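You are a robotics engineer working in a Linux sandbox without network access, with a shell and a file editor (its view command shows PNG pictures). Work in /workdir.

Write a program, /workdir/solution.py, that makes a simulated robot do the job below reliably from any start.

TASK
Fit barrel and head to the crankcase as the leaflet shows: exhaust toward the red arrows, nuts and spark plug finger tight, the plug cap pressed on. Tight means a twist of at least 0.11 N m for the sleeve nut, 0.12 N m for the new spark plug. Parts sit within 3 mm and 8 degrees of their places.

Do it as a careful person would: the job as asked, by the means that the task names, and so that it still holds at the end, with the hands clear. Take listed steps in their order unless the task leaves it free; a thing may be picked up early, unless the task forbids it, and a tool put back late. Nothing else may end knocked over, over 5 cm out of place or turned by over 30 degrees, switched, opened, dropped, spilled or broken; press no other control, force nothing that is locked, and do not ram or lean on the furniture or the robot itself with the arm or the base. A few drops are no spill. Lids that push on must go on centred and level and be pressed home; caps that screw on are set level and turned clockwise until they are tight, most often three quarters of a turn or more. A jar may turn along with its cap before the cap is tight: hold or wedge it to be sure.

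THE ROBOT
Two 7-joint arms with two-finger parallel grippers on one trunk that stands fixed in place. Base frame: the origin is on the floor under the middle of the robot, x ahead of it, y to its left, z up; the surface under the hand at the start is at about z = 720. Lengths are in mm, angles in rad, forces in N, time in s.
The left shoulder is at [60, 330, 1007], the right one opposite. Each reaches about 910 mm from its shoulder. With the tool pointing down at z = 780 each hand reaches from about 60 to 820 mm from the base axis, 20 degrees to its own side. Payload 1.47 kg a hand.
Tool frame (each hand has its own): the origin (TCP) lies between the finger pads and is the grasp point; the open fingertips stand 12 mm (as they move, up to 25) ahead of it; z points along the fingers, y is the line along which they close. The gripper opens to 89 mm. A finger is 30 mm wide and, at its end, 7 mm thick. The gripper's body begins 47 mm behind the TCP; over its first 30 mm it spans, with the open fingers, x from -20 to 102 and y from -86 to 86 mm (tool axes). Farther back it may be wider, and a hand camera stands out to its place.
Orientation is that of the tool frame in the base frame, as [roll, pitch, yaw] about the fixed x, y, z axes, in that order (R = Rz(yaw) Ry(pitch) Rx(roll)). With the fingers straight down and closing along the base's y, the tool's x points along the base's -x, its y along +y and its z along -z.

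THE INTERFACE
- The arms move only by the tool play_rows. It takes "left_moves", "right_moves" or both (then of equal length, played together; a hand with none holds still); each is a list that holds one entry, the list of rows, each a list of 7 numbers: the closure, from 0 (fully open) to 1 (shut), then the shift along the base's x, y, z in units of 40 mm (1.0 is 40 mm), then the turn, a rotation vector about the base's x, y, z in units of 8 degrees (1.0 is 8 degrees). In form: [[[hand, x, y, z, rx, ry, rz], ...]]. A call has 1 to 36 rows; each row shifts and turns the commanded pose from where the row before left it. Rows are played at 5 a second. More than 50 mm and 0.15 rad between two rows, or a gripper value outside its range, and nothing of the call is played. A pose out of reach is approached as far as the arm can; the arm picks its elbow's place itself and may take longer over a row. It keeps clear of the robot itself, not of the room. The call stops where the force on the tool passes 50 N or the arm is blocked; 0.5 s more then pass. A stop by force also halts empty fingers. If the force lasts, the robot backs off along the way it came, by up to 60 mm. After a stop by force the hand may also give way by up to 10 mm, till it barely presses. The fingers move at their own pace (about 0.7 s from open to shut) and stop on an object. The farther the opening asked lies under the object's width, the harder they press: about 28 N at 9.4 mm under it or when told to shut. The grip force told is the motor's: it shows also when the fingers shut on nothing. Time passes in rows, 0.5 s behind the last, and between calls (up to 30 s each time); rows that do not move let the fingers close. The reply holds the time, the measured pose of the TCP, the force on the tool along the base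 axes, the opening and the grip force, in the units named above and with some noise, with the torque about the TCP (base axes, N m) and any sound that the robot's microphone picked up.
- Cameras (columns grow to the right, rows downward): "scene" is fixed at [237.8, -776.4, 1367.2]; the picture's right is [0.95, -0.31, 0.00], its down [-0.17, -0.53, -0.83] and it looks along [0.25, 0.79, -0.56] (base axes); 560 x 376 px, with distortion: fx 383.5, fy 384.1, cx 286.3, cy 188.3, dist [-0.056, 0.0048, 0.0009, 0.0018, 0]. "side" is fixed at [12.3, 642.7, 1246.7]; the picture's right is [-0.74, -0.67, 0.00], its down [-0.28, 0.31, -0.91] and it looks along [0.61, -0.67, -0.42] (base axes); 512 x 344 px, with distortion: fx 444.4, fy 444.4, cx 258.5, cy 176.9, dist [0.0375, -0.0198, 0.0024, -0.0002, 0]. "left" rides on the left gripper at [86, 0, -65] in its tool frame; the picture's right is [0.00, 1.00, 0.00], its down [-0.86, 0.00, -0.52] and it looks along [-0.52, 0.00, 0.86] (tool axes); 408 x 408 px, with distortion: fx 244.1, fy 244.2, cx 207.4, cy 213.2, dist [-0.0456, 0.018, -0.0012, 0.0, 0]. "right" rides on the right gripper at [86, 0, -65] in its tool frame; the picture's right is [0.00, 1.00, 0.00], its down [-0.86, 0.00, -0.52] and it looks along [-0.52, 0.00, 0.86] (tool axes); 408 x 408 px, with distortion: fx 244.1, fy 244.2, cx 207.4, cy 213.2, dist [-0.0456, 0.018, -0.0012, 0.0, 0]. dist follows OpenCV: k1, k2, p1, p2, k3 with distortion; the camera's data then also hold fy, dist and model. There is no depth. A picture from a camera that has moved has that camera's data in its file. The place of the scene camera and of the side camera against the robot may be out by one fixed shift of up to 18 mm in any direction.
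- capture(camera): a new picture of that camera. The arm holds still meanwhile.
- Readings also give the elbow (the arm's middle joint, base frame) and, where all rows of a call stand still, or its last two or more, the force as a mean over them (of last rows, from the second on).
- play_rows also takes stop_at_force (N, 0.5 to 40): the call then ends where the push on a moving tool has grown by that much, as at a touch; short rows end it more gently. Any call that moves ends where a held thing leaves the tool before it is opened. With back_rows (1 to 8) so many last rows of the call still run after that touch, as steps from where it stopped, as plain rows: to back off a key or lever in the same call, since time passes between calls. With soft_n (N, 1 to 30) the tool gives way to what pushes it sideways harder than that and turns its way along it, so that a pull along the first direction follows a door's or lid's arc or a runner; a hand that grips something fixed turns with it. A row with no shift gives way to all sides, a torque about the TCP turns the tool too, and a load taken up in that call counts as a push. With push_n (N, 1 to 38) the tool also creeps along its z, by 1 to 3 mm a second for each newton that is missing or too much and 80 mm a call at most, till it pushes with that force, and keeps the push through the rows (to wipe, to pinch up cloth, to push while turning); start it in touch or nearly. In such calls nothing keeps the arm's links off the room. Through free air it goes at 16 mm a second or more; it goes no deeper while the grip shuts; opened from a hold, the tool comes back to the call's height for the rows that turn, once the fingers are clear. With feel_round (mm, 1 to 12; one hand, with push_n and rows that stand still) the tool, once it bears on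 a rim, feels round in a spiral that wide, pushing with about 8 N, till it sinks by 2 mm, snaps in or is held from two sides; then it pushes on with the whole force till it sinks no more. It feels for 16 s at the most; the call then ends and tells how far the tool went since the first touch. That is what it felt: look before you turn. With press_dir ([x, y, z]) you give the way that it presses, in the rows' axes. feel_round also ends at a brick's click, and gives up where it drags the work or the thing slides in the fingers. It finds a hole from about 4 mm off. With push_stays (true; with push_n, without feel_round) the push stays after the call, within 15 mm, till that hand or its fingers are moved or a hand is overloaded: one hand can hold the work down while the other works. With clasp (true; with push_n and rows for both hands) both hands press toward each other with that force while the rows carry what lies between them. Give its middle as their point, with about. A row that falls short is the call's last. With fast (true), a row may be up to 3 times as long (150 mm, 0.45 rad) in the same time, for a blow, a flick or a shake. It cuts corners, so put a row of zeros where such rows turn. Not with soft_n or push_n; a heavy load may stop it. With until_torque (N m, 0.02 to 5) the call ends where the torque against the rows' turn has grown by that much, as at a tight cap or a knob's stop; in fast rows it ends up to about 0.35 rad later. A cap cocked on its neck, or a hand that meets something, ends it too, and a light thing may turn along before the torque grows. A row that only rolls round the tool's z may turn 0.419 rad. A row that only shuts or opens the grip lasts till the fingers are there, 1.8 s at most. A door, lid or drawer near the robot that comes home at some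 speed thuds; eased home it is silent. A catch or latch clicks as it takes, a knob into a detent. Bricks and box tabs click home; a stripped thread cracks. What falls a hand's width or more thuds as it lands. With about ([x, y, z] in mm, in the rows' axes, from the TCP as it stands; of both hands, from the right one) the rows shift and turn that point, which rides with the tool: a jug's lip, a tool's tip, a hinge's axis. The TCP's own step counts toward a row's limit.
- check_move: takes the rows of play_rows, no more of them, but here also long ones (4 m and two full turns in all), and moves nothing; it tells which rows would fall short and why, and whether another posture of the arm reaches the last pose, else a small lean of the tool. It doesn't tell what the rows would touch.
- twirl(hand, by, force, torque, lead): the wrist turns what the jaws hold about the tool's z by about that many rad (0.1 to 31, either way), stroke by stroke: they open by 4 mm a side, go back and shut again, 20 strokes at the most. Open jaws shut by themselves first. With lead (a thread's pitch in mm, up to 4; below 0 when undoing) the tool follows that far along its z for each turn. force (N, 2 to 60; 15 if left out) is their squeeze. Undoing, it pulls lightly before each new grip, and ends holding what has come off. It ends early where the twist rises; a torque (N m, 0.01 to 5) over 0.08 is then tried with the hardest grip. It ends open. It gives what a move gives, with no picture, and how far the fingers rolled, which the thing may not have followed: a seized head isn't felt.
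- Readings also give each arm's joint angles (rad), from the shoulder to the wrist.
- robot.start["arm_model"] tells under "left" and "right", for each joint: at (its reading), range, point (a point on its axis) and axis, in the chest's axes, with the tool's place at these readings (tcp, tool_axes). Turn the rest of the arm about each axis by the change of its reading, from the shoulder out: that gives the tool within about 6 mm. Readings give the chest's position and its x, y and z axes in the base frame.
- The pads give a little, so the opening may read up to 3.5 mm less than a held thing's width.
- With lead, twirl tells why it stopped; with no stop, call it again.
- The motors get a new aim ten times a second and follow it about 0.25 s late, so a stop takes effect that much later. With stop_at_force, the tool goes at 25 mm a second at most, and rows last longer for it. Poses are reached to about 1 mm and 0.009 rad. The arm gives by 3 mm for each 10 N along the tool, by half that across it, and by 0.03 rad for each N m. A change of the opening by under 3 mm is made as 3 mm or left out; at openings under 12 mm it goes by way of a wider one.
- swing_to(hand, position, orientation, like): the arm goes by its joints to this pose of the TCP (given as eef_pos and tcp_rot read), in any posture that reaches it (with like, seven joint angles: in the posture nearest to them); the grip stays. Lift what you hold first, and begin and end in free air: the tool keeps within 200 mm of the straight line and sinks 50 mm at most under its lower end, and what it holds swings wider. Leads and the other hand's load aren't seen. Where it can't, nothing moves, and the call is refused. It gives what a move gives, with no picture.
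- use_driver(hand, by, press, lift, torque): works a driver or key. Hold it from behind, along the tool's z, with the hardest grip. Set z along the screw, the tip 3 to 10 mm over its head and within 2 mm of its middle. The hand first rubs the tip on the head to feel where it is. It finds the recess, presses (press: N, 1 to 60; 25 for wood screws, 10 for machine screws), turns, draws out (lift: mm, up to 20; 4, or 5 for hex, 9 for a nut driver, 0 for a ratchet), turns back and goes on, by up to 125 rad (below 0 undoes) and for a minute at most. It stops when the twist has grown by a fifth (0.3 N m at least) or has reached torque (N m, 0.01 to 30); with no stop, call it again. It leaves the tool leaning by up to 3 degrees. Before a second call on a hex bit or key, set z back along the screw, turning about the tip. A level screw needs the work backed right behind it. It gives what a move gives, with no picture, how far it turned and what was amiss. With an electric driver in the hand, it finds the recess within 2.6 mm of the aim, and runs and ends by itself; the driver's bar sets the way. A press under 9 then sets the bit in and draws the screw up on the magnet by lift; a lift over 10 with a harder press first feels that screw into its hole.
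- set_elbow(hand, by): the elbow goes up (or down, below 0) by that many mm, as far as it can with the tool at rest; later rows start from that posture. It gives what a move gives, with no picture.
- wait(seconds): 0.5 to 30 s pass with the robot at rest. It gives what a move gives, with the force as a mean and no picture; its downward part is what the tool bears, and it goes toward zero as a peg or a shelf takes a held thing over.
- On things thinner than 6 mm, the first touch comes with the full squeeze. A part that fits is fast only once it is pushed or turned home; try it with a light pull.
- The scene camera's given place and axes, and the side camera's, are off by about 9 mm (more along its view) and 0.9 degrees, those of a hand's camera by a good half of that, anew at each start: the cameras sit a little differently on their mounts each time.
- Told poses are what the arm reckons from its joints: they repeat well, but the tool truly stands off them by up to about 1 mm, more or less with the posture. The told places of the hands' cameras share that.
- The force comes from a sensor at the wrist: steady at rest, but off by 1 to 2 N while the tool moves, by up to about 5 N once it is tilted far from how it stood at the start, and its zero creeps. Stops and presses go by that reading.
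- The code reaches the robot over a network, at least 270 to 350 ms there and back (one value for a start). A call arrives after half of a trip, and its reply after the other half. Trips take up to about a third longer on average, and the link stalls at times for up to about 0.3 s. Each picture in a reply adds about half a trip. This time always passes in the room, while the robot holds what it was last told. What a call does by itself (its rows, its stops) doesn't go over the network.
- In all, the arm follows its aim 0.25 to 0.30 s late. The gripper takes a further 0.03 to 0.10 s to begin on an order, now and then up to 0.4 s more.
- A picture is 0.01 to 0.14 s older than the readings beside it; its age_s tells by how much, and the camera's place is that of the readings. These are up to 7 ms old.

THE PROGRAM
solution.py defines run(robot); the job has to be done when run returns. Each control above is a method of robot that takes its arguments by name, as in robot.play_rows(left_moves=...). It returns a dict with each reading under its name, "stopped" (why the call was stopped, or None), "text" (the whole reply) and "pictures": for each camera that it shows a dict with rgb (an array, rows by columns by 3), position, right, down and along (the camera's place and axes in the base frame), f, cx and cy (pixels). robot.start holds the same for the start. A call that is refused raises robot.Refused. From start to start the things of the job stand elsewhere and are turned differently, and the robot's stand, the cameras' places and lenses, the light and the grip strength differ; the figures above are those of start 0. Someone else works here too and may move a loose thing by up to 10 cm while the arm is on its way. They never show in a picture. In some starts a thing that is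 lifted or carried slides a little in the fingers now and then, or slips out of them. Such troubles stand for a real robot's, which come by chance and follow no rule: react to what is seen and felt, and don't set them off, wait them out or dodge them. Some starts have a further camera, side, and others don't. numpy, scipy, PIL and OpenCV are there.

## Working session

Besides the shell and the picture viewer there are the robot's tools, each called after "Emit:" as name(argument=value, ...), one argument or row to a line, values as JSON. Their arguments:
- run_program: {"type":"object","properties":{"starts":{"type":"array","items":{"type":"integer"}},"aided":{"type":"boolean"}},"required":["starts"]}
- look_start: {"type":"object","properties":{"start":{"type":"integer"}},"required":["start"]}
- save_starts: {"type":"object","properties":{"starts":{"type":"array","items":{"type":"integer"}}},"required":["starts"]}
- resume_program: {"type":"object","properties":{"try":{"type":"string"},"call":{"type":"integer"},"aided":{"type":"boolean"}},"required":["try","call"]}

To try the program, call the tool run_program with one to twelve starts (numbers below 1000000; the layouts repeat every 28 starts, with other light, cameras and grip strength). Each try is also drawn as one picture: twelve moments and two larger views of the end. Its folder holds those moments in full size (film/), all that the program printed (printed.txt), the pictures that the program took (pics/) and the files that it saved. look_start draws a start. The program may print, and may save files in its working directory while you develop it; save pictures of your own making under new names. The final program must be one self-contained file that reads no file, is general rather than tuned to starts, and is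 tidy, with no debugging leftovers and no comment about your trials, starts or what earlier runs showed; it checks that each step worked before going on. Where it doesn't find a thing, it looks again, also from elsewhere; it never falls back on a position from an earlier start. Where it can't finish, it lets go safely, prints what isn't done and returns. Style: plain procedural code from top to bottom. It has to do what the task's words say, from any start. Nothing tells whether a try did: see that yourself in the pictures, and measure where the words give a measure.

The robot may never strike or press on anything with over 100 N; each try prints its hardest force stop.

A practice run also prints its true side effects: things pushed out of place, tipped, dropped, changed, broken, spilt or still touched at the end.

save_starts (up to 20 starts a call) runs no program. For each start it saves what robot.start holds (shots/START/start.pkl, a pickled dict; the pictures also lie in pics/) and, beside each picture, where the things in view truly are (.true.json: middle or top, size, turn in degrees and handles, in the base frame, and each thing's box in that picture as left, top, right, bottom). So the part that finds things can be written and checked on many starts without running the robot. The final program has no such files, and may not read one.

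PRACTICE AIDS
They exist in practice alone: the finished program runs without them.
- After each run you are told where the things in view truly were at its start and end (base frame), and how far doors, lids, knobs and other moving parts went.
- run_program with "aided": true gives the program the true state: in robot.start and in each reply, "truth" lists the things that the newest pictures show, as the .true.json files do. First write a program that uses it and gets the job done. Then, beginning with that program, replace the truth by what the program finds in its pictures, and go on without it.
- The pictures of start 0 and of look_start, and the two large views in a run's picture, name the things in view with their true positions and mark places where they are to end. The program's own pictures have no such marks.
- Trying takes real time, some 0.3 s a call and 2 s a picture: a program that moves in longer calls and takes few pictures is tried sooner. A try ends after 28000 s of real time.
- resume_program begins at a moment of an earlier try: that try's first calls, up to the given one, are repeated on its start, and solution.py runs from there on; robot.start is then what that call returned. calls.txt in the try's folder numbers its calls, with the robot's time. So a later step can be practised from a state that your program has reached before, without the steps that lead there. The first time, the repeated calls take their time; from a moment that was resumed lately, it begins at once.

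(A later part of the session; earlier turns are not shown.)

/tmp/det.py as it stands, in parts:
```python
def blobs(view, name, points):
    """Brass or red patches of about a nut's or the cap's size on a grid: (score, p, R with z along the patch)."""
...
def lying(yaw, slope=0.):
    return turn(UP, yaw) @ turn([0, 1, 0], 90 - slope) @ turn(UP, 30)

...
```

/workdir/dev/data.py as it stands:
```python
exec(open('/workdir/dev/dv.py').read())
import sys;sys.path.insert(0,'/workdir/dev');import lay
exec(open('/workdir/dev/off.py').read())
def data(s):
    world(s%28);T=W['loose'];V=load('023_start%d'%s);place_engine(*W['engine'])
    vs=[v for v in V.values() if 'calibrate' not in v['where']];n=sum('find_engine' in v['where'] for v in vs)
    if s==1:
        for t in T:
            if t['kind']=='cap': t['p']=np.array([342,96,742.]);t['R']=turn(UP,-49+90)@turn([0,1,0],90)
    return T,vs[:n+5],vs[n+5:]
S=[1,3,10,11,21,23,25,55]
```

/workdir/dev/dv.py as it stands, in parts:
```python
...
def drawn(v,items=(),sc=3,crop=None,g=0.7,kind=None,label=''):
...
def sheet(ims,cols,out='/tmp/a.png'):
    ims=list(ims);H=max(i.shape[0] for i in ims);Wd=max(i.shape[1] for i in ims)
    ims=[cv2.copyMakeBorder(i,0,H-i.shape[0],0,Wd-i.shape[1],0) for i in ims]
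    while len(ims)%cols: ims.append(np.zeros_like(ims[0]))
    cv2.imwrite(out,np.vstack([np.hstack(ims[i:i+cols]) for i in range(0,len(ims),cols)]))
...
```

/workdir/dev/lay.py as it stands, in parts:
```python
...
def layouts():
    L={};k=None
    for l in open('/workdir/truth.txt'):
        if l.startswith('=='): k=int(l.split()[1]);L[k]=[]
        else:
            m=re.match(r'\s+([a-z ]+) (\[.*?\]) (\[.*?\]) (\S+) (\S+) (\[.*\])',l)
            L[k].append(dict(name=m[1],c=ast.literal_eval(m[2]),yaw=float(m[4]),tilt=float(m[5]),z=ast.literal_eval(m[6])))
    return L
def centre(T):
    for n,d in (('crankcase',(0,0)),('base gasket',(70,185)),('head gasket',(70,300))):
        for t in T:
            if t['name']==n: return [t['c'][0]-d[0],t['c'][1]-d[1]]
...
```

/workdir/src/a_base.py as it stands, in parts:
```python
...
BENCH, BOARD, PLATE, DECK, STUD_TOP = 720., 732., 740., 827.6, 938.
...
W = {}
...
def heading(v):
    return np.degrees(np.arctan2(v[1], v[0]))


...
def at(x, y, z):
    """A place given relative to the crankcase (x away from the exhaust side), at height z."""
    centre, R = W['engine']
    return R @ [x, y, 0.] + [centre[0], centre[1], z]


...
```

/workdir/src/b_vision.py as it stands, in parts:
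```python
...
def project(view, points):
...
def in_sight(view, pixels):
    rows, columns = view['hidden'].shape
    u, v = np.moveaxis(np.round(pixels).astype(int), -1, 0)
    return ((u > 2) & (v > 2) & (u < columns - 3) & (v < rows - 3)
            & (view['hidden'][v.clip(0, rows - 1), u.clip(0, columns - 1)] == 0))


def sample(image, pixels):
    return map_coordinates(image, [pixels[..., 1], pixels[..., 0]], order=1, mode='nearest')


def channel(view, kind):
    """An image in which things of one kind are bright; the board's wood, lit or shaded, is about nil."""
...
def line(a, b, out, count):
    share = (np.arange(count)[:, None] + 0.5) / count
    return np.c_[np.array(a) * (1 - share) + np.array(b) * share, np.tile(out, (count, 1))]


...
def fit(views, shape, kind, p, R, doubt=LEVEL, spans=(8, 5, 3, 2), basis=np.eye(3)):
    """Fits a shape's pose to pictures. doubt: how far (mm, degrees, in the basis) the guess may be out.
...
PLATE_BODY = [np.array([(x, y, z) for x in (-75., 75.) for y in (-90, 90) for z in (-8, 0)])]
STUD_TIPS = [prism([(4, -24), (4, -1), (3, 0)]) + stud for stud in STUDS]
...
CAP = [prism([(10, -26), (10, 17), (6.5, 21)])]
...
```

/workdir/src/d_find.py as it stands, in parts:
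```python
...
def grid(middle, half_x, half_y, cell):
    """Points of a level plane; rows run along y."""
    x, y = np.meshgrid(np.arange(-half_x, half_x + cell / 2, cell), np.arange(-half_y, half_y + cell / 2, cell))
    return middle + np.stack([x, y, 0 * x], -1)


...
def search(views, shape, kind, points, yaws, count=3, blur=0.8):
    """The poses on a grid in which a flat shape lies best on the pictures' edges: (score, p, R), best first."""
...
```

```bash
cd /workdir && for r in 012 018 019; do echo == $r; cut -c1-170 runs/${r}_start0/printed.txt | tail -42; done
```

```text
== 012
[2.674, -1.834, -0.417, 2.019, -1.213, 2.71, -3.067]
[1.042, -0.571, -0.623, 2.213, -0.325, 1.419, 0.553] clock: 220.2
left_eef_pos: [400.9, 299.0, 1080.0]
left_tcp_rot: [3.14, 0.0, 0.003]
left_contact_force: [0.2, 0.2, 0.0]
left_wrist_torque: [-0.02, 0.04, -0.01]
left_gripper_width: 88.8
left_grip_force: 0.0
left_joint angles: [0.937, -0.602, -0.613, 2.142, -0.33, 1.515, 0.435]
left_elbow: [7.0, 453.1, 1273.1]
right_eef_pos: [400.3, -250.2, 1050.0]
right_tcp_rot: [3.14, 0.002, -0.003]
right_contact_force: [0.1, 0.3, 0.6]
right_wrist_torque: [-0.06, -0.01, 0.0]
right_gripper_width: 88.8
right_grip_force: 0.1
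right_joint angles: [1.042, -0.571, -0.623, 2.213, -0.325, 1.419, 0.553]
right_elbow: [25.1, -451.0, 1276.1]
chest position: [-0.0, -0.1, 1006.9]
chest axes: [[1.0, 0.0, -0.0001], [0.0, 1.0, 0.0], [0.0001, 0.0, 1.0]]
 222.7 [526.6, -34.0, 1008.1] F [0.4, 0.0, 0.7] T [-0.02, 0.07, 0.0] w 88.8 0.1  {}
 226.0 [533.6, -16.9, 1009.4] F [0.4, 0.0, 0.4] T [-0.01, 0.05, -0.01] w 88.8 0.1  {}
 229.1 [543.2, -26.4, 1010.7] F [0.1, -0.1, 0.1] T [0.01, 0.0, 0.0] w 88.8 0.0  {}
 234.0 [582.0, -37.4, 1053.2] F [0.1, 0.2, 0.6] T [-0.04, 0.0, -0.01] w 88.8 0.0  {}
 237.3 [546.1, -41.1, 999.5] F [0.0, 0.1, 0.4] T [-0.02, -0.02, 0.0] w 88.8 0.2  {}
 240.4 [540.8, -24.2, 1010.7] F [0.0, 0.3, 0.3] T [-0.04, -0.01, -0.01] w 88.8 0.0  {}
 245.2 [493.2, -19.7, 990.1] F [-0.1, 0.0, 1.2] T [-0.05, 0.06, -0.01] w 88.8 0.2  {}
 255.4 [461.9, -203.9, 786.7] F [-0.2, 0.5, 1.9] T [-0.19, 0.17, -0.08] w 88.8 0.1  {}
== 018
    [('finned head', [543.0, -24.0, 922.0], -90.0, 0), ('sleeve nut', [570.0, -52.0, 943.0], 119.0, 0)]
    [('finned head', [543.0, -24.0, 922.0], -90.0, 0), ('sleeve nut', [570.0, -52.0, 943.0], 119.0, 0)]
    [('finned head', [543.0, -24.0, 922.0], -90.0, 0), ('sleeve nut', [570.0, -52.0, 943.0], 119.0, 0)]
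[568.88 -51.67 943.04] 36.33223847868145 0.7536231884057971
yaw 36.33223847868145
grip 342.1 [569.1, -51.5, 975.5] F [-0.3, -0.1, 0.4] T [-0.01, -0.07, 0.0] w 14.1 17.4 | 
down 343.8 [569.2, -51.5, 975.5] F [-0.3, -0.1, 0.8] T [0.0, -0.05, 0.0] w 14.1 17.2 | stopped in row 3 (right hand): the force on the tool changed by as much as was aske
    [('finned head', [543.0, -24.0, 922.0], -90.0, 0), ('sleeve nut', [570.0, -52.0, 943.0], 128.0, 1)]
twirl 362.9 [569.0, -52.8, 973.9] F [0.2, 0.0, 0.2] T [-0.01, 0.03, 0.0] w 23.2 0.0 | fingers rolled: 6.283 / strokes: 3
    [('finned head', [543.0, -24.0, 922.0], -90.0, 0), ('sleeve nut', [570.0, -52.0, 942.0], 126.0, 0)]
elbow: [7.1, 451.9, 1273.1]
right_eef_pos: [569.0, -52.8, 973.9]
right_tcp_rot: [-3.14, 0.0, -2.506]
right_contact_force: [0.2, 0.0, 0.2]
right_mean force: [0.04, 0.1, 0.21]
right_wrist_torque: [-0.01, 0.03, 0.0]
right_gripper_width: 23.2
right_grip_force: 0.0
right_joint angles: [0.846, 0.4, -0.431, 1.538, 0.171, 1.243, 2.896]
right_elbow: [181.1, -226.3, 1258.2]
chest position: [-0.1, -0.1, 1006.9]
chest axes: [[1.0, 0.0, 0.0], [0.0, 1.0, 0.0], [0.0, 0.0, 1.0]]
fingers rolled: 6.283
strokes: 3
twirl 399.1 [569.9, -51.9, 973.0] F [0.3, -0.2, 0.3] T [0.03, 0.02, 0.0] w 22.4 0.0 | fingers rolled: 6.283 / strokes: 4
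    [('finned head', [543.0, -24.0, 922.0], -90.0, 0), ('sleeve nut', [570.0, -52.0, 941.0], 126.0, 0)]

twirl 427.1 [569.3, -51.7, 971.7] F [-0.1, 0.0, 0.2] T [0.0, -0.03, 0.0] w 22.4 0.1 | fingers rolled: 6.283 / strokes: 4
    [('finned head', [543.0, -24.0, 922.0], -90.0, 0), ('sleeve nut', [570.0, -52.0, 940.0], 126.0, 0)]

== 019
twirl 491.3 [569.0, -52.0, 967.4] F [0.1, -0.4, 0.4] T [0.05, -0.01, 0.0] w 22.4 0.1 | fingers rolled: 18.675 / strokes: 7
    [('sleeve nut', [570.0, -52.0, 936.0], 136.0, 0, [919.0, 953.0])]
165.0326271057129 ['stopped', 'text', 'clock', 'chest position', 'chest axes', 'fingers rolled', 'strokes', 'truth', 'pictures']
twirl 511.3 [568.8, -52.0, 967.1] F [0.1, -0.2, 0.3] T [0.02, -0.01, 0.0] w 22.4 0.0 | fingers rolled: 0.175 / strokes: 2 / stopped: the twist at the wrist rose to the to
    [('sleeve nut', [570.0, -52.0, 936.0], 113.0, 0, [919.0, 953.0])]
225.58833241462708 ['stopped', 'text', 'clock', 'chest position', 'chest axes', 'fingers rolled', 'strokes', 'truth', 'pictures']
0 Trouble('no free way for the left arm')
3 Trouble('the left arm did not get where it was sent (None)')
```

```bash
cd /workdir && for r in 011 017 020; do echo == $r; grep -v "^    \[" runs/${r}_start0/printed.txt | cut -c1-150 | tail -48; done
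```

```text
== 011
seat 123.7 [545.2, 8.3, 904.6] F [0.7, -1.0, -4.2] T [0.16, 0.02, -0.01] w 27.2 27.5 stopped in row 9 (left hand): the force on the tool changed by as
  | stopped in row 9 (left hand): the force on the tool changed by as much as was asked; the commanded pose now lies on the row's line, as far along a
   TRUE base gasket [543.0, -25.0, 829.0] -90.0 0 [828.0, 829.0]
   TRUE cylinder barrel [531.0, -25.0, 860.0] -90.0 0 [818.0, 902.0]
   TRUE crankcase [543.0, -25.0, 835.0] -90.0 0 [732.0, 938.0]
[543.26500419 -23.65548532 901.0948802 ] [-0.42724806  0.14574635  0.56127738] 0.21668188072505107 0.4391891891891892
open 126.2 [545.1, 8.4, 904.6] F [-0.2, 0.6, 0.0] T [-0.08, -0.02, -0.01] w 40.0 0.1  {}
  | 
 128.4 [544.8, 9.0, 974.5] F [-0.1, 0.1, -0.2] T [0.0, 0.01, -0.01] w 40.0 0.1  {}
   TRUE base gasket [543.0, -25.0, 829.0] -90.0 0 [828.0, 829.0]
   TRUE cylinder barrel [531.0, -25.0, 860.0] -90.0 0 [818.0, 901.0]
   TRUE crankcase [543.0, -25.0, 835.0] -90.0 0 [732.0, 938.0]
[543.48493605 -23.60074174 900.48867248] [0.03272701 0.26864727 0.38341431] 0.12472163871441524 0.7837837837837838
fine 3 [-0.01 -0.4  -0.42]
fine 0 [-0.21 -0.1   0.28]
grip 143.1 [609.9, 275.9, 754.5] F [0.3, -0.1, -0.1] T [0.01, 0.02, 0.0] w 76.0 17.0  {}
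lift 144.4 [610.0, 276.7, 774.8] F [0.0, -0.1, -0.8] T [0.01, 0.0, -0.01] w 76.0 16.8  {}
   TRUE head gasket [613.0, 276.0, 765.0] -90.0 0 [764.0, 766.0]
fine 4 [-0.29  0.22 -0.3 ]
hover 153.6 [540.7, -23.8, 953.5] F [0.0, 0.2, -0.7] T [-0.01, 0.0, -0.01] w 76.0 16.8  {}
   TRUE head gasket [543.0, -25.0, 944.0] -90.0 0 [943.0, 945.0]
in 158.9 [540.9, -23.9, 921.8] F [0.1, 0.1, 0.1] T [-0.01, 0.01, 0.0] w 76.0 16.6 stopped in row 18 (left hand): the force on the tool changed by as m
  | stopped in row 18 (left hand): the force on the tool changed by as much as was asked; the commanded pose now lies on the row's line, as far along 
   TRUE head gasket [544.0, -25.0, 912.0] -90.0 0 [911.0, 913.0]
open 162.1 [540.9, -24.0, 921.8] F [0.1, 0.1, 0.1] T [0.0, 0.02, -0.01] w 88.8 0.2  {}
  | 
 164.3 [540.9, -23.6, 1022.4] F [0.1, 0.0, -0.5] T [0.01, 0.0, -0.01] w 88.8 0.0  {}
   TRUE head gasket [543.0, -25.0, 902.0] -91.0 0 [901.0, 903.0]
fine 9 [-0.3   0.1  -0.42]
down 183.3 [493.3, 291.4, 758.0] F [0.0, 0.2, 0.7] T [-0.05, 0.05, -0.01] w 88.8 0.1 stopped in row 10 (left hand): the force on the tool changed by a
grip 185.2 [493.7, 291.3, 760.1] F [-0.4, -0.8, 5.5] T [0.27, 0.24, 0.06] w 85.1 27.6  {}
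lift 188.1 [492.9, 291.3, 787.9] F [0.0, 0.3, -2.9] T [-0.04, 0.02, -0.01] w 85.1 28.3  {}
   TRUE finned head [492.0, 291.0, 779.0] -90.0 0 [760.0, 798.0]
fine 2 [-0.13  0.28  0.59]
hover 196.3 [544.1, -23.7, 970.5] F [-0.1, 0.2, -2.9] T [-0.02, 0.0, 0.0] w 85.1 28.6  {}
   TRUE finned head [543.0, -24.0, 962.0] -90.0 0 [942.0, 981.0]
in 204.8 [544.3, -23.9, 930.8] F [-0.1, 0.0, -1.9] T [0.02, -0.07, 0.02] w 85.1 28.0 stopped in row 32 (left hand): the force on the tool changed by a
  | stopped in row 32 (left hand): the force on the tool changed by as much as was asked; the commanded pose now lies on the row's line, as far along 
   TRUE finned head [544.0, -25.0, 922.0] -90.0 0 [903.0, 941.0]
open 208.2 [544.3, -23.8, 930.7] F [0.0, 0.3, 0.0] T [-0.04, 0.0, 0.0] w 88.8 0.1  {}
  | 
 210.5 [544.5, -23.3, 1030.2] F [0.2, 0.1, -0.6] T [0.0, 0.03, 0.0] w 88.8 0.1  {}
   TRUE base gasket [543.0, -25.0, 829.0] -90.0 0 [828.0, 829.0]
   TRUE cylinder barrel [531.0, -25.0, 860.0] -90.0 0 [818.0, 901.0]
   TRUE head gasket [544.0, -25.0, 902.0] -90.0 0 [901.0, 903.0]
   TRUE finned head [544.0, -25.0, 922.0] -90.0 0 [903.0, 941.0]
   TRUE crankcase [543.0, -25.0, 835.0] -90.0 0 [732.0, 938.0]
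== 017
[ 611.38 -184.73  743.6 ] 0.8
head [542.67 -24.52 903.45] -0.3486591156301715 0.5363128491620112
washer [570.38 -52.13 948.6 ] (array([570.5 , -51.86, 948.94]), np.float64(0.45161290322580644))
down 282.1 [569.1, -51.9, 955.8] F [-0.3, -0.2, 1.5] T [0.0, -0.01, 0.0] w 16.8 16.4 | 
washer at [568.86 -51.93 933.6 ]
   TRUE washer [570.0, -52.0, 918.0] -90.0 0 [917.0, 919.0]
   TRUE washer [613.0, -235.0, 743.0] -90.0 0 [742.0, 744.0]
   TRUE washer [613.0, -285.0, 743.0] -90.0 0 [742.0, 744.0]
   TRUE washer [613.0, -335.0, 743.0] -90.0 0 [742.0, 744.0]
[ 514.53 -165.37  739.  ] 36.0294171955434 0.8493150684931506
corner [ 507.38 -170.01  731.74]
[ 514.58 -164.7   779.11] [[-0.13 -0.58  0.8 ]
 [ 0.32  0.74  0.59]
 [-0.94  0.33  0.09]] 0.7142857142857143
[-4.28  0.2  26.88] [[-0.61  0.21  0.77]
 [-0.33 -0.94 -0.  ]
 [ 0.72 -0.26  0.64]]
120.0
hover 317.8 [559.1, -33.7, 986.6] F [0.4, 0.2, 1.1] T [0.1, 0.12, -0.06] w 16.0 27.4 | 
   TRUE sleeve nut [389.0, -192.0, 739.0] -135.0 90 [732.0, 746.0]
   TRUE sleeve nut [571.0, -54.0, 969.0] 120.0 1 [952.0, 986.0]
   TRUE sleeve nut [528.0, -404.0, 739.0] 52.0 90 [732.0, 746.0]
   TRUE sleeve nut [641.0, -124.0, 739.0] -72.0 90 [732.0, 746.0]
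[570.26 -52.63 970.54]
[570.25 -52.37 970.31] [[ 0.16 -0.99 -0.02]
 [-0.99 -0.17  0.03]
 [-0.03  0.02 -1.  ]] 0.8
head [542.99 -24.27 904.1 ] 0.3773006134969325
down 326.7 [558.5, -32.7, 960.0] F [1.1, -0.2, 1.2] T [0.09, 0.15, -0.06] w 16.0 27.7 | stopped in row 14 (right hand): the force on the tool changed 
nut foot at [569.67 -51.69 927.01]
   TRUE sleeve nut [389.0, -192.0, 739.0] -136.0 90 [732.0, 746.0]
   TRUE sleeve nut [570.0, -52.0, 943.0] 119.0 0 [926.0, 960.0]
   TRUE sleeve nut [528.0, -404.0, 739.0] 52.0 90 [732.0, 746.0]
   TRUE sleeve nut [641.0, -124.0, 739.0] -73.0 90 [732.0, 746.0]
== 020
[569.91 -52.29 942.25] 29.097659894413045 0.7894736842105263
turn t345 F[0.1 2.4 0.9] Tz-0.02 w14.1 yaw-31.0  []
  back t349 F[-0.4 -0.1  0.8] Tz-0.03 w23.7 yaw89.1  [] [569.83 -53.13 956.31]
turn t354 F[-2.7  2.4  1.1] Tz-0.02 w14.1 yaw-31.0  []
  back t358 F[-0.5  0.5  0.7] Tz-0.04 w23.7 yaw89.0  [] [570.25 -55.57 956.21]
turn t362 F[-1.   0.5  0.9] Tz-0.04 w14.1 yaw-30.9  []
  back t366 F[-0.6  0.4  0.5] Tz-0.04 w24.3 yaw89.5  [] [569.08 -56.09 956.31]
turn t371 F[-4.8 -0.6  1.8] Tz-0.01 w14.1 yaw-31.1  []
  back t375 F[-0.5  0.3  0.5] Tz-0.04 w24.3 yaw89.4  [] [570.87 -57.37 956.21]
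turn t380 F[-0.1  3.8  0.8] Tz-0.02 w14.1 yaw-30.7  []
  back t384 F[-0.5  0.6  0.1] Tz-0.03 w24.3 yaw89.5  [] [570.13 -60.25 956.31]
turn t389 F[-1.   3.9  1. ] Tz-0.00 w14.1 yaw-31.1  []
  back t394 F[-0.6  0.1  0. ] Tz-0.05 w24.3 yaw89.4  [] [569.62 -62.29 955.61]
184.21628594398499
[570.57 -52.39 940.17] 29.443818045180468 0.8767123287671232
turn t404 F[-1.3  1.5  2.3] Tz-0.02 w14.1 yaw-90.7  []
  back t407 F[-0.2  0.   0.3] Tz-0.00 w24.3 yaw149.6  [] [570.96 -52.86 953.37]
turn t411 F[-1.   2.1  0.3] Tz-0.01 w14.1 yaw-90.7  []
  back t414 F[0.2 0.  0. ] Tz0.00 w24.3 yaw149.3  [] [571.14 -53.19 952.77]
turn t418 F[-1.8  1.6  2. ] Tz0.00 w14.1 yaw-90.7  []
  back t421 F[0.  0.4 0.3] Tz-0.01 w24.3 yaw149.5  [] [570.84 -52.49 951.17]
turn t425 F[-1.5  2.3  0.2] Tz-0.01 w14.1 yaw-90.8  []
  back t428 F[ 0.2 -0.2  0.5] Tz0.00 w24.3 yaw149.5  [] [570.38 -52.27 950.07]
turn t432 F[-1.3  2.2  2.2] Tz-0.02 w14.1 yaw-90.7  []
  back t435 F[-0.1  0.   0.3] Tz-0.00 w24.3 yaw149.6  [] [570.24 -52.49 948.57]
turn t439 F[-1.4  1.9  0.2] Tz0.09 w14.1 yaw-90.7  []
  back t442 F[-0.1  0.2  0.2] Tz-0.00 w23.7 yaw149.5  [] [569.94 -52.19 947.67]
turn t444 F[-0.6  0.4  0.3] Tz-0.03 w14.1 yaw127.5 stopped in row 4 (right hand): the torque grew by the amount []
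338.67944264411926
t446 F[ 0.6 -0.1  0.5] Tz0.24 w14.4 yaw123.9  []
t447 F[-0.2 -0.5  0.8] Tz0.25 w14.7 yaw119.9  []
t448 F[-0.1  0.   0.1] Tz0.28 w15.2 yaw115.9  []
t449 F[0.1 0.1 0.5] Tz0.20 w15.2 yaw111.8  []
t451 F[-0.1 -0.1  0.3] Tz0.20 w15.7 yaw107.8  []
t452 F[-0.1  0.1  0. ] Tz0.16 w16.0 yaw103.6  []
t453 F[-0.6 -0.2  0.3] Tz0.15 w16.0 yaw99.6  []
t454 F[-0.3 -0.8  0.5] Tz0.13 w16.0 yaw95.6  []
t456 F[-0.1 -0.3  0.3] Tz0.11 w16.0 yaw91.7  []
t457 F[ 0.3 -0.1  0.3] Tz0.07 w16.0 yaw87.6  []
t458 F[ 0.1 -0.2  0.7] Tz0.03 w16.0 yaw83.7  []
t459 F[-0.4 -0.3  0.8] Tz-0.01 w15.7 yaw79.4  []
t461 F[ 0.  -0.1  0.3] Tz-0.05 w15.2 yaw75.3  []
t462 F[0.1 0.1 0.2] Tz-0.07 w14.7 yaw71.4  []
t463 F[-0.1 -0.   0.2] Tz-0.01 w24.0 yaw71.4  []
```

```bash
cd /workdir && sed -i "s/leaflet={1:179.*get(L,162))/leaflet=160.)/" dev/off.py && (python dev/t_plan.py 3 9 10 12 1 & python dev/t_plan.py 21 23 24 0 2 5 26; wait)
```

```text
3 17s base g FAIL[ 70. 185.]; nut Sr61/16 Sr62/19 [l24,60]
9 10s nut Sr63/17 Sr61/18 [l0,240]
10 10s nut Sl57/9 Sl54/9 [l0,240]; nut Sr61/13 Sr62/13 [r0,240]
12 14s cap Sr16/9 Sr20/12
1 23s nut Sl58/4 l55/9 [l0,240]
21 17s 
23 23s nut Sr65/16 Sr61/13 [l0,240]
24 15s nut Sl65/11 Sl65/10 [l0,240]
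0 20s 
2 18s 
5 16s 
26 12s 
```

```bash
cd /workdir && cat > /tmp/t.py <<'E'
exec(open('/workdir/dev/data.py').read());exec(open('/tmp/det.py').read())
E=line([0,-190,0],[0,190,0],[-1,0,0],60);ims=[]
for s in S:
    T,sv,cv=data(s)
    F=[fit(sv,E,'light',at(x,195,850),W['engine'][1],(8,0,0,0,0,2),(6,4,2)) for x in (160,167,174,181)]
    print(s,*['%.1f/%.1f/%.2f'%((p-at(0,0,0))[0],heading(R[:,0]),sc) for p,R,sc in F])
    p,R,sc=max(F,key=lambda f:f[2]);print('    ',[round(fit([v],E,'light',p,R,(8,0,0,0,0,0),(3,2))[0][0]-p[0],1) for v in sv])
    ims.append(drawn(sv[-4],[(E,p,R)],sc=1,label=str(s)))
sheet(ims,4)
E
python /tmp/t.py
```

```text
1 156.9/0.4/0.16 167.6/1.0/0.14 174.4/-0.1/0.00 179.7/0.0/1.00
     [np.float64(0.0), np.float64(0.0), np.float64(0.0), np.float64(-0.0), np.float64(0.0), np.float64(0.0)]
3 162.6/1.7/0.59 168.8/-0.5/0.16 174.2/1.5/0.48 174.2/1.5/0.48
     [np.float64(0.2), np.float64(-0.2), np.float64(-0.4), np.float64(0.0), np.float64(0.0), np.float64(0.0)]
10 157.6/-0.5/0.11 167.3/0.5/0.15 175.1/0.5/0.22 181.1/0.2/1.00
     [np.float64(0.0), np.float64(0.0), np.float64(0.0), np.float64(0.0), np.float64(0.0), np.float64(0.0)]
11 161.3/1.0/0.21 163.5/2.0/0.56 178.0/-2.3/0.15 183.0/-0.4/0.41
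     [np.float64(0.2), np.float64(-0.5), np.float64(0.0), np.float64(0.0), np.float64(0.0), np.float64(0.0)]
21 162.7/2.0/0.38 162.7/2.0/0.40 173.0/-1.8/0.40 175.2/1.8/0.16
     [np.float64(2.8), np.float64(0.0), np.float64(0.0), np.float64(-0.8), np.float64(0.0), np.float64(0.0)]
23 165.1/-1.3/0.58 164.7/0.0/0.20 167.1/2.5/0.12 180.5/-1.1/0.45
     [np.float64(3.5), np.float64(0.0), np.float64(0.0), np.float64(-0.1), np.float64(0.0), np.float64(0.0)]
25 158.7/-0.3/0.18 165.0/1.9/0.44 173.7/0.1/0.17 181.5/-0.2/0.56
     [np.float64(3.7), np.float64(0.0), np.float64(0.0), np.float64(-0.3), np.float64(0.0), np.float64(0.0)]
55 163.0/0.5/0.19 169.6/0.7/0.60 169.6/0.6/0.60 183.6/-0.6/0.26
     [np.float64(2.6), np.float64(0.0), np.float64(-0.1), np.float64(0.1), np.float64(0.0), np.float64(0.0)]
```

View /tmp/a.png

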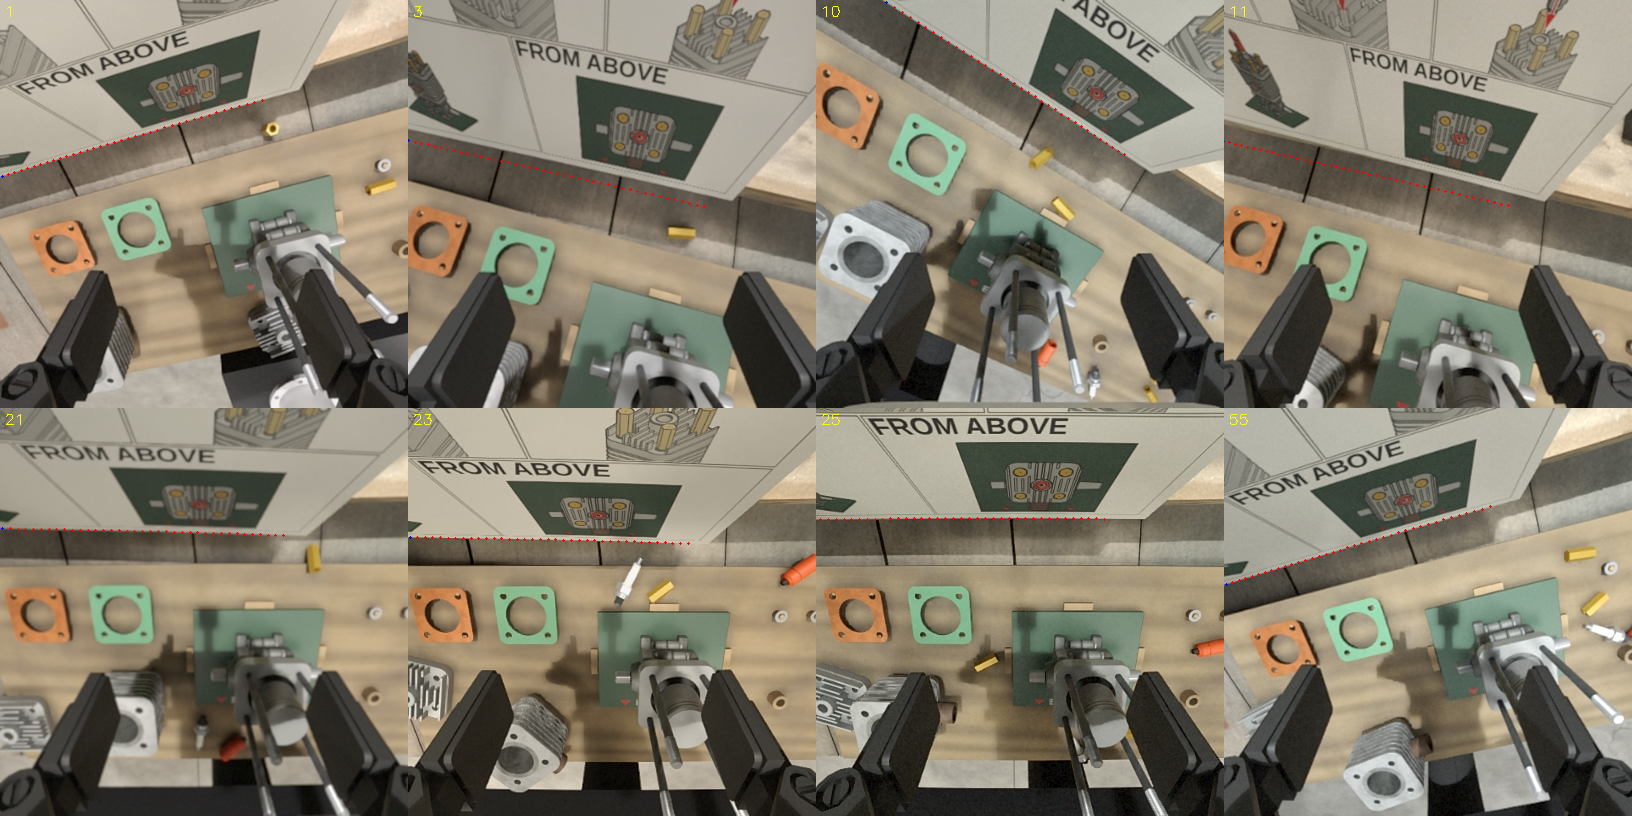

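```bash
cd /workdir && cat > /tmp/t.py <<'E'
exec(open('/workdir/dev/data.py').read());exec(open('/tmp/det.py').read())
E=line([0,-110,0],[0,110,0],[-1,0,0],60);ims=[]
for s in S:
    T,sv,cv=data(s)
    vs=[v for v in sv if v['place'][0]>at(70,0,0)[0]]
    sc,p,R=search(vs,E,'light',grid(at(173,110,850),20,110,1),np.arange(-3,3.1,.5),1,2)[0]
    print(s,len(vs),p-at(0,0,0),heading(R[:,0]).round(1),round(sc,2))
E
python /tmp/t.py
```

```text
1 2 [179.24 108.62 850.  ] 0.0 0.92
3 2 [175.91 108.14 850.  ] 2.0 0.93
10 2 [181.73 109.42 850.  ] 0.0 0.93
11 2 [181.04 107.94 850.  ] 0.0 0.91
21 2 [170.01 111.98 850.  ] -2.0 0.91
23 2 [163.16 111.75 850.  ] -1.5 0.87
25 2 [180.97 108.05 850.  ] 0.0 0.94
55 2 [170.18 107.72 850.  ] 0.5 0.93
```

```bash
cd /workdir && cat > /tmp/t.py <<'E'
exec(open('/workdir/dev/data.py').read());exec(open('/tmp/det.py').read())
for s in S:
    T,sv,cv=data(s);c=np.array([*lay.centre(lay.layouts()[s%28]),0.]);p0,R0=at(0,0,PLATE),W['engine'][1]
    p,R,sc=fit(sv,PLATE_BODY,'green',p0,R0,spans=(4,3,2))
    a,Ra,sa=fit(sv,STUD_TIPS,'steel',p*[1,1,0]+[0,0,938],R,(2,2,0,0,0,0),(4,3,2))
    print(s,(p0-c)[:2],'multi',(p-c)[:2],'%.2f %.2f'%(heading(R[:,0]),sc),'studs',(a-c)[:2],'%.2f'%sa,''.join(v['hand'][0] for v in sv),end=' cap')
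    t=[t for t in T if t['kind']=='cap'][0]
    for v in cv:
        if np.linalg.norm(v['place']-t['p'])<195 and in_sight(v,project(v,t['p'])):
            b=blobs(v,'cap',grid(t['p'],60,60,1))
            if not b: continue
            b=b[0];o=[]
            for sg in (1,-1):
                RR=lying(heading(sg*b[2][:,2]*np.sign(b[2][:,2]@t['R'][:,2])));pp,RR,sc=fit([v],CAP,'red',b[1]*[1,1,0]+[0,0,742]+2.5*RR[:,2],RR)
                o.append('%.2f/%d'%(sc,np.median(sample(channel(v,'grey'),project(v,pp+np.outer([22,23,24,25],RR[:,2]))))))
            print('',o,end='')
    print()
E
python /tmp/t.py
```

```text
1 [1.13 0.55] multi [0.58 0.32] 0.06 0.53 studs [ 0.67 -0.05] 0.19 rlllll cap
3 [-0.19  0.52] multi [-0.18  0.39] 0.03 0.80 studs [0.87 0.59] 0.25 rrrrrr cap ['0.73/103', '0.88/58']
10 [-0.79  0.1 ] multi [-1.34 -0.01] -0.01 0.56 studs [-1.38 -0.69] 0.22 rrrrrr cap ['0.81/66', '0.82/110']
11 [ 0.28 -0.81] multi [-0.02 -0.07] 0.21 0.60 studs [-0.31 -0.15] 0.21 rrrrrr cap ['0.80/52', '0.84/98']
21 [ 0.1  -0.86] multi [-0.21 -0.94] -0.34 0.46 studs [ 0.56 -1.05] 0.26 rrrrrr cap ['0.82/102', '0.82/46']
23 [ 0.98 -1.6 ] multi [ 0.57 -0.65] -0.22 0.55 studs [ 0.6  -0.53] 0.32 rrrrrr cap ['0.89/68', '0.74/107']
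25 [1.11 0.13] multi [ 1.58 -0.05] -0.03 0.45 studs [ 2.04 -0.5 ] 0.37 rrrrrr cap ['0.90/65', '0.83/106']
55 [-0.63 -0.18] multi [-0.93 -0.29] 0.06 0.57 studs [-0.02  0.23] 0.34 rrrrrr cap ['0.85/113', '0.81/81']
```

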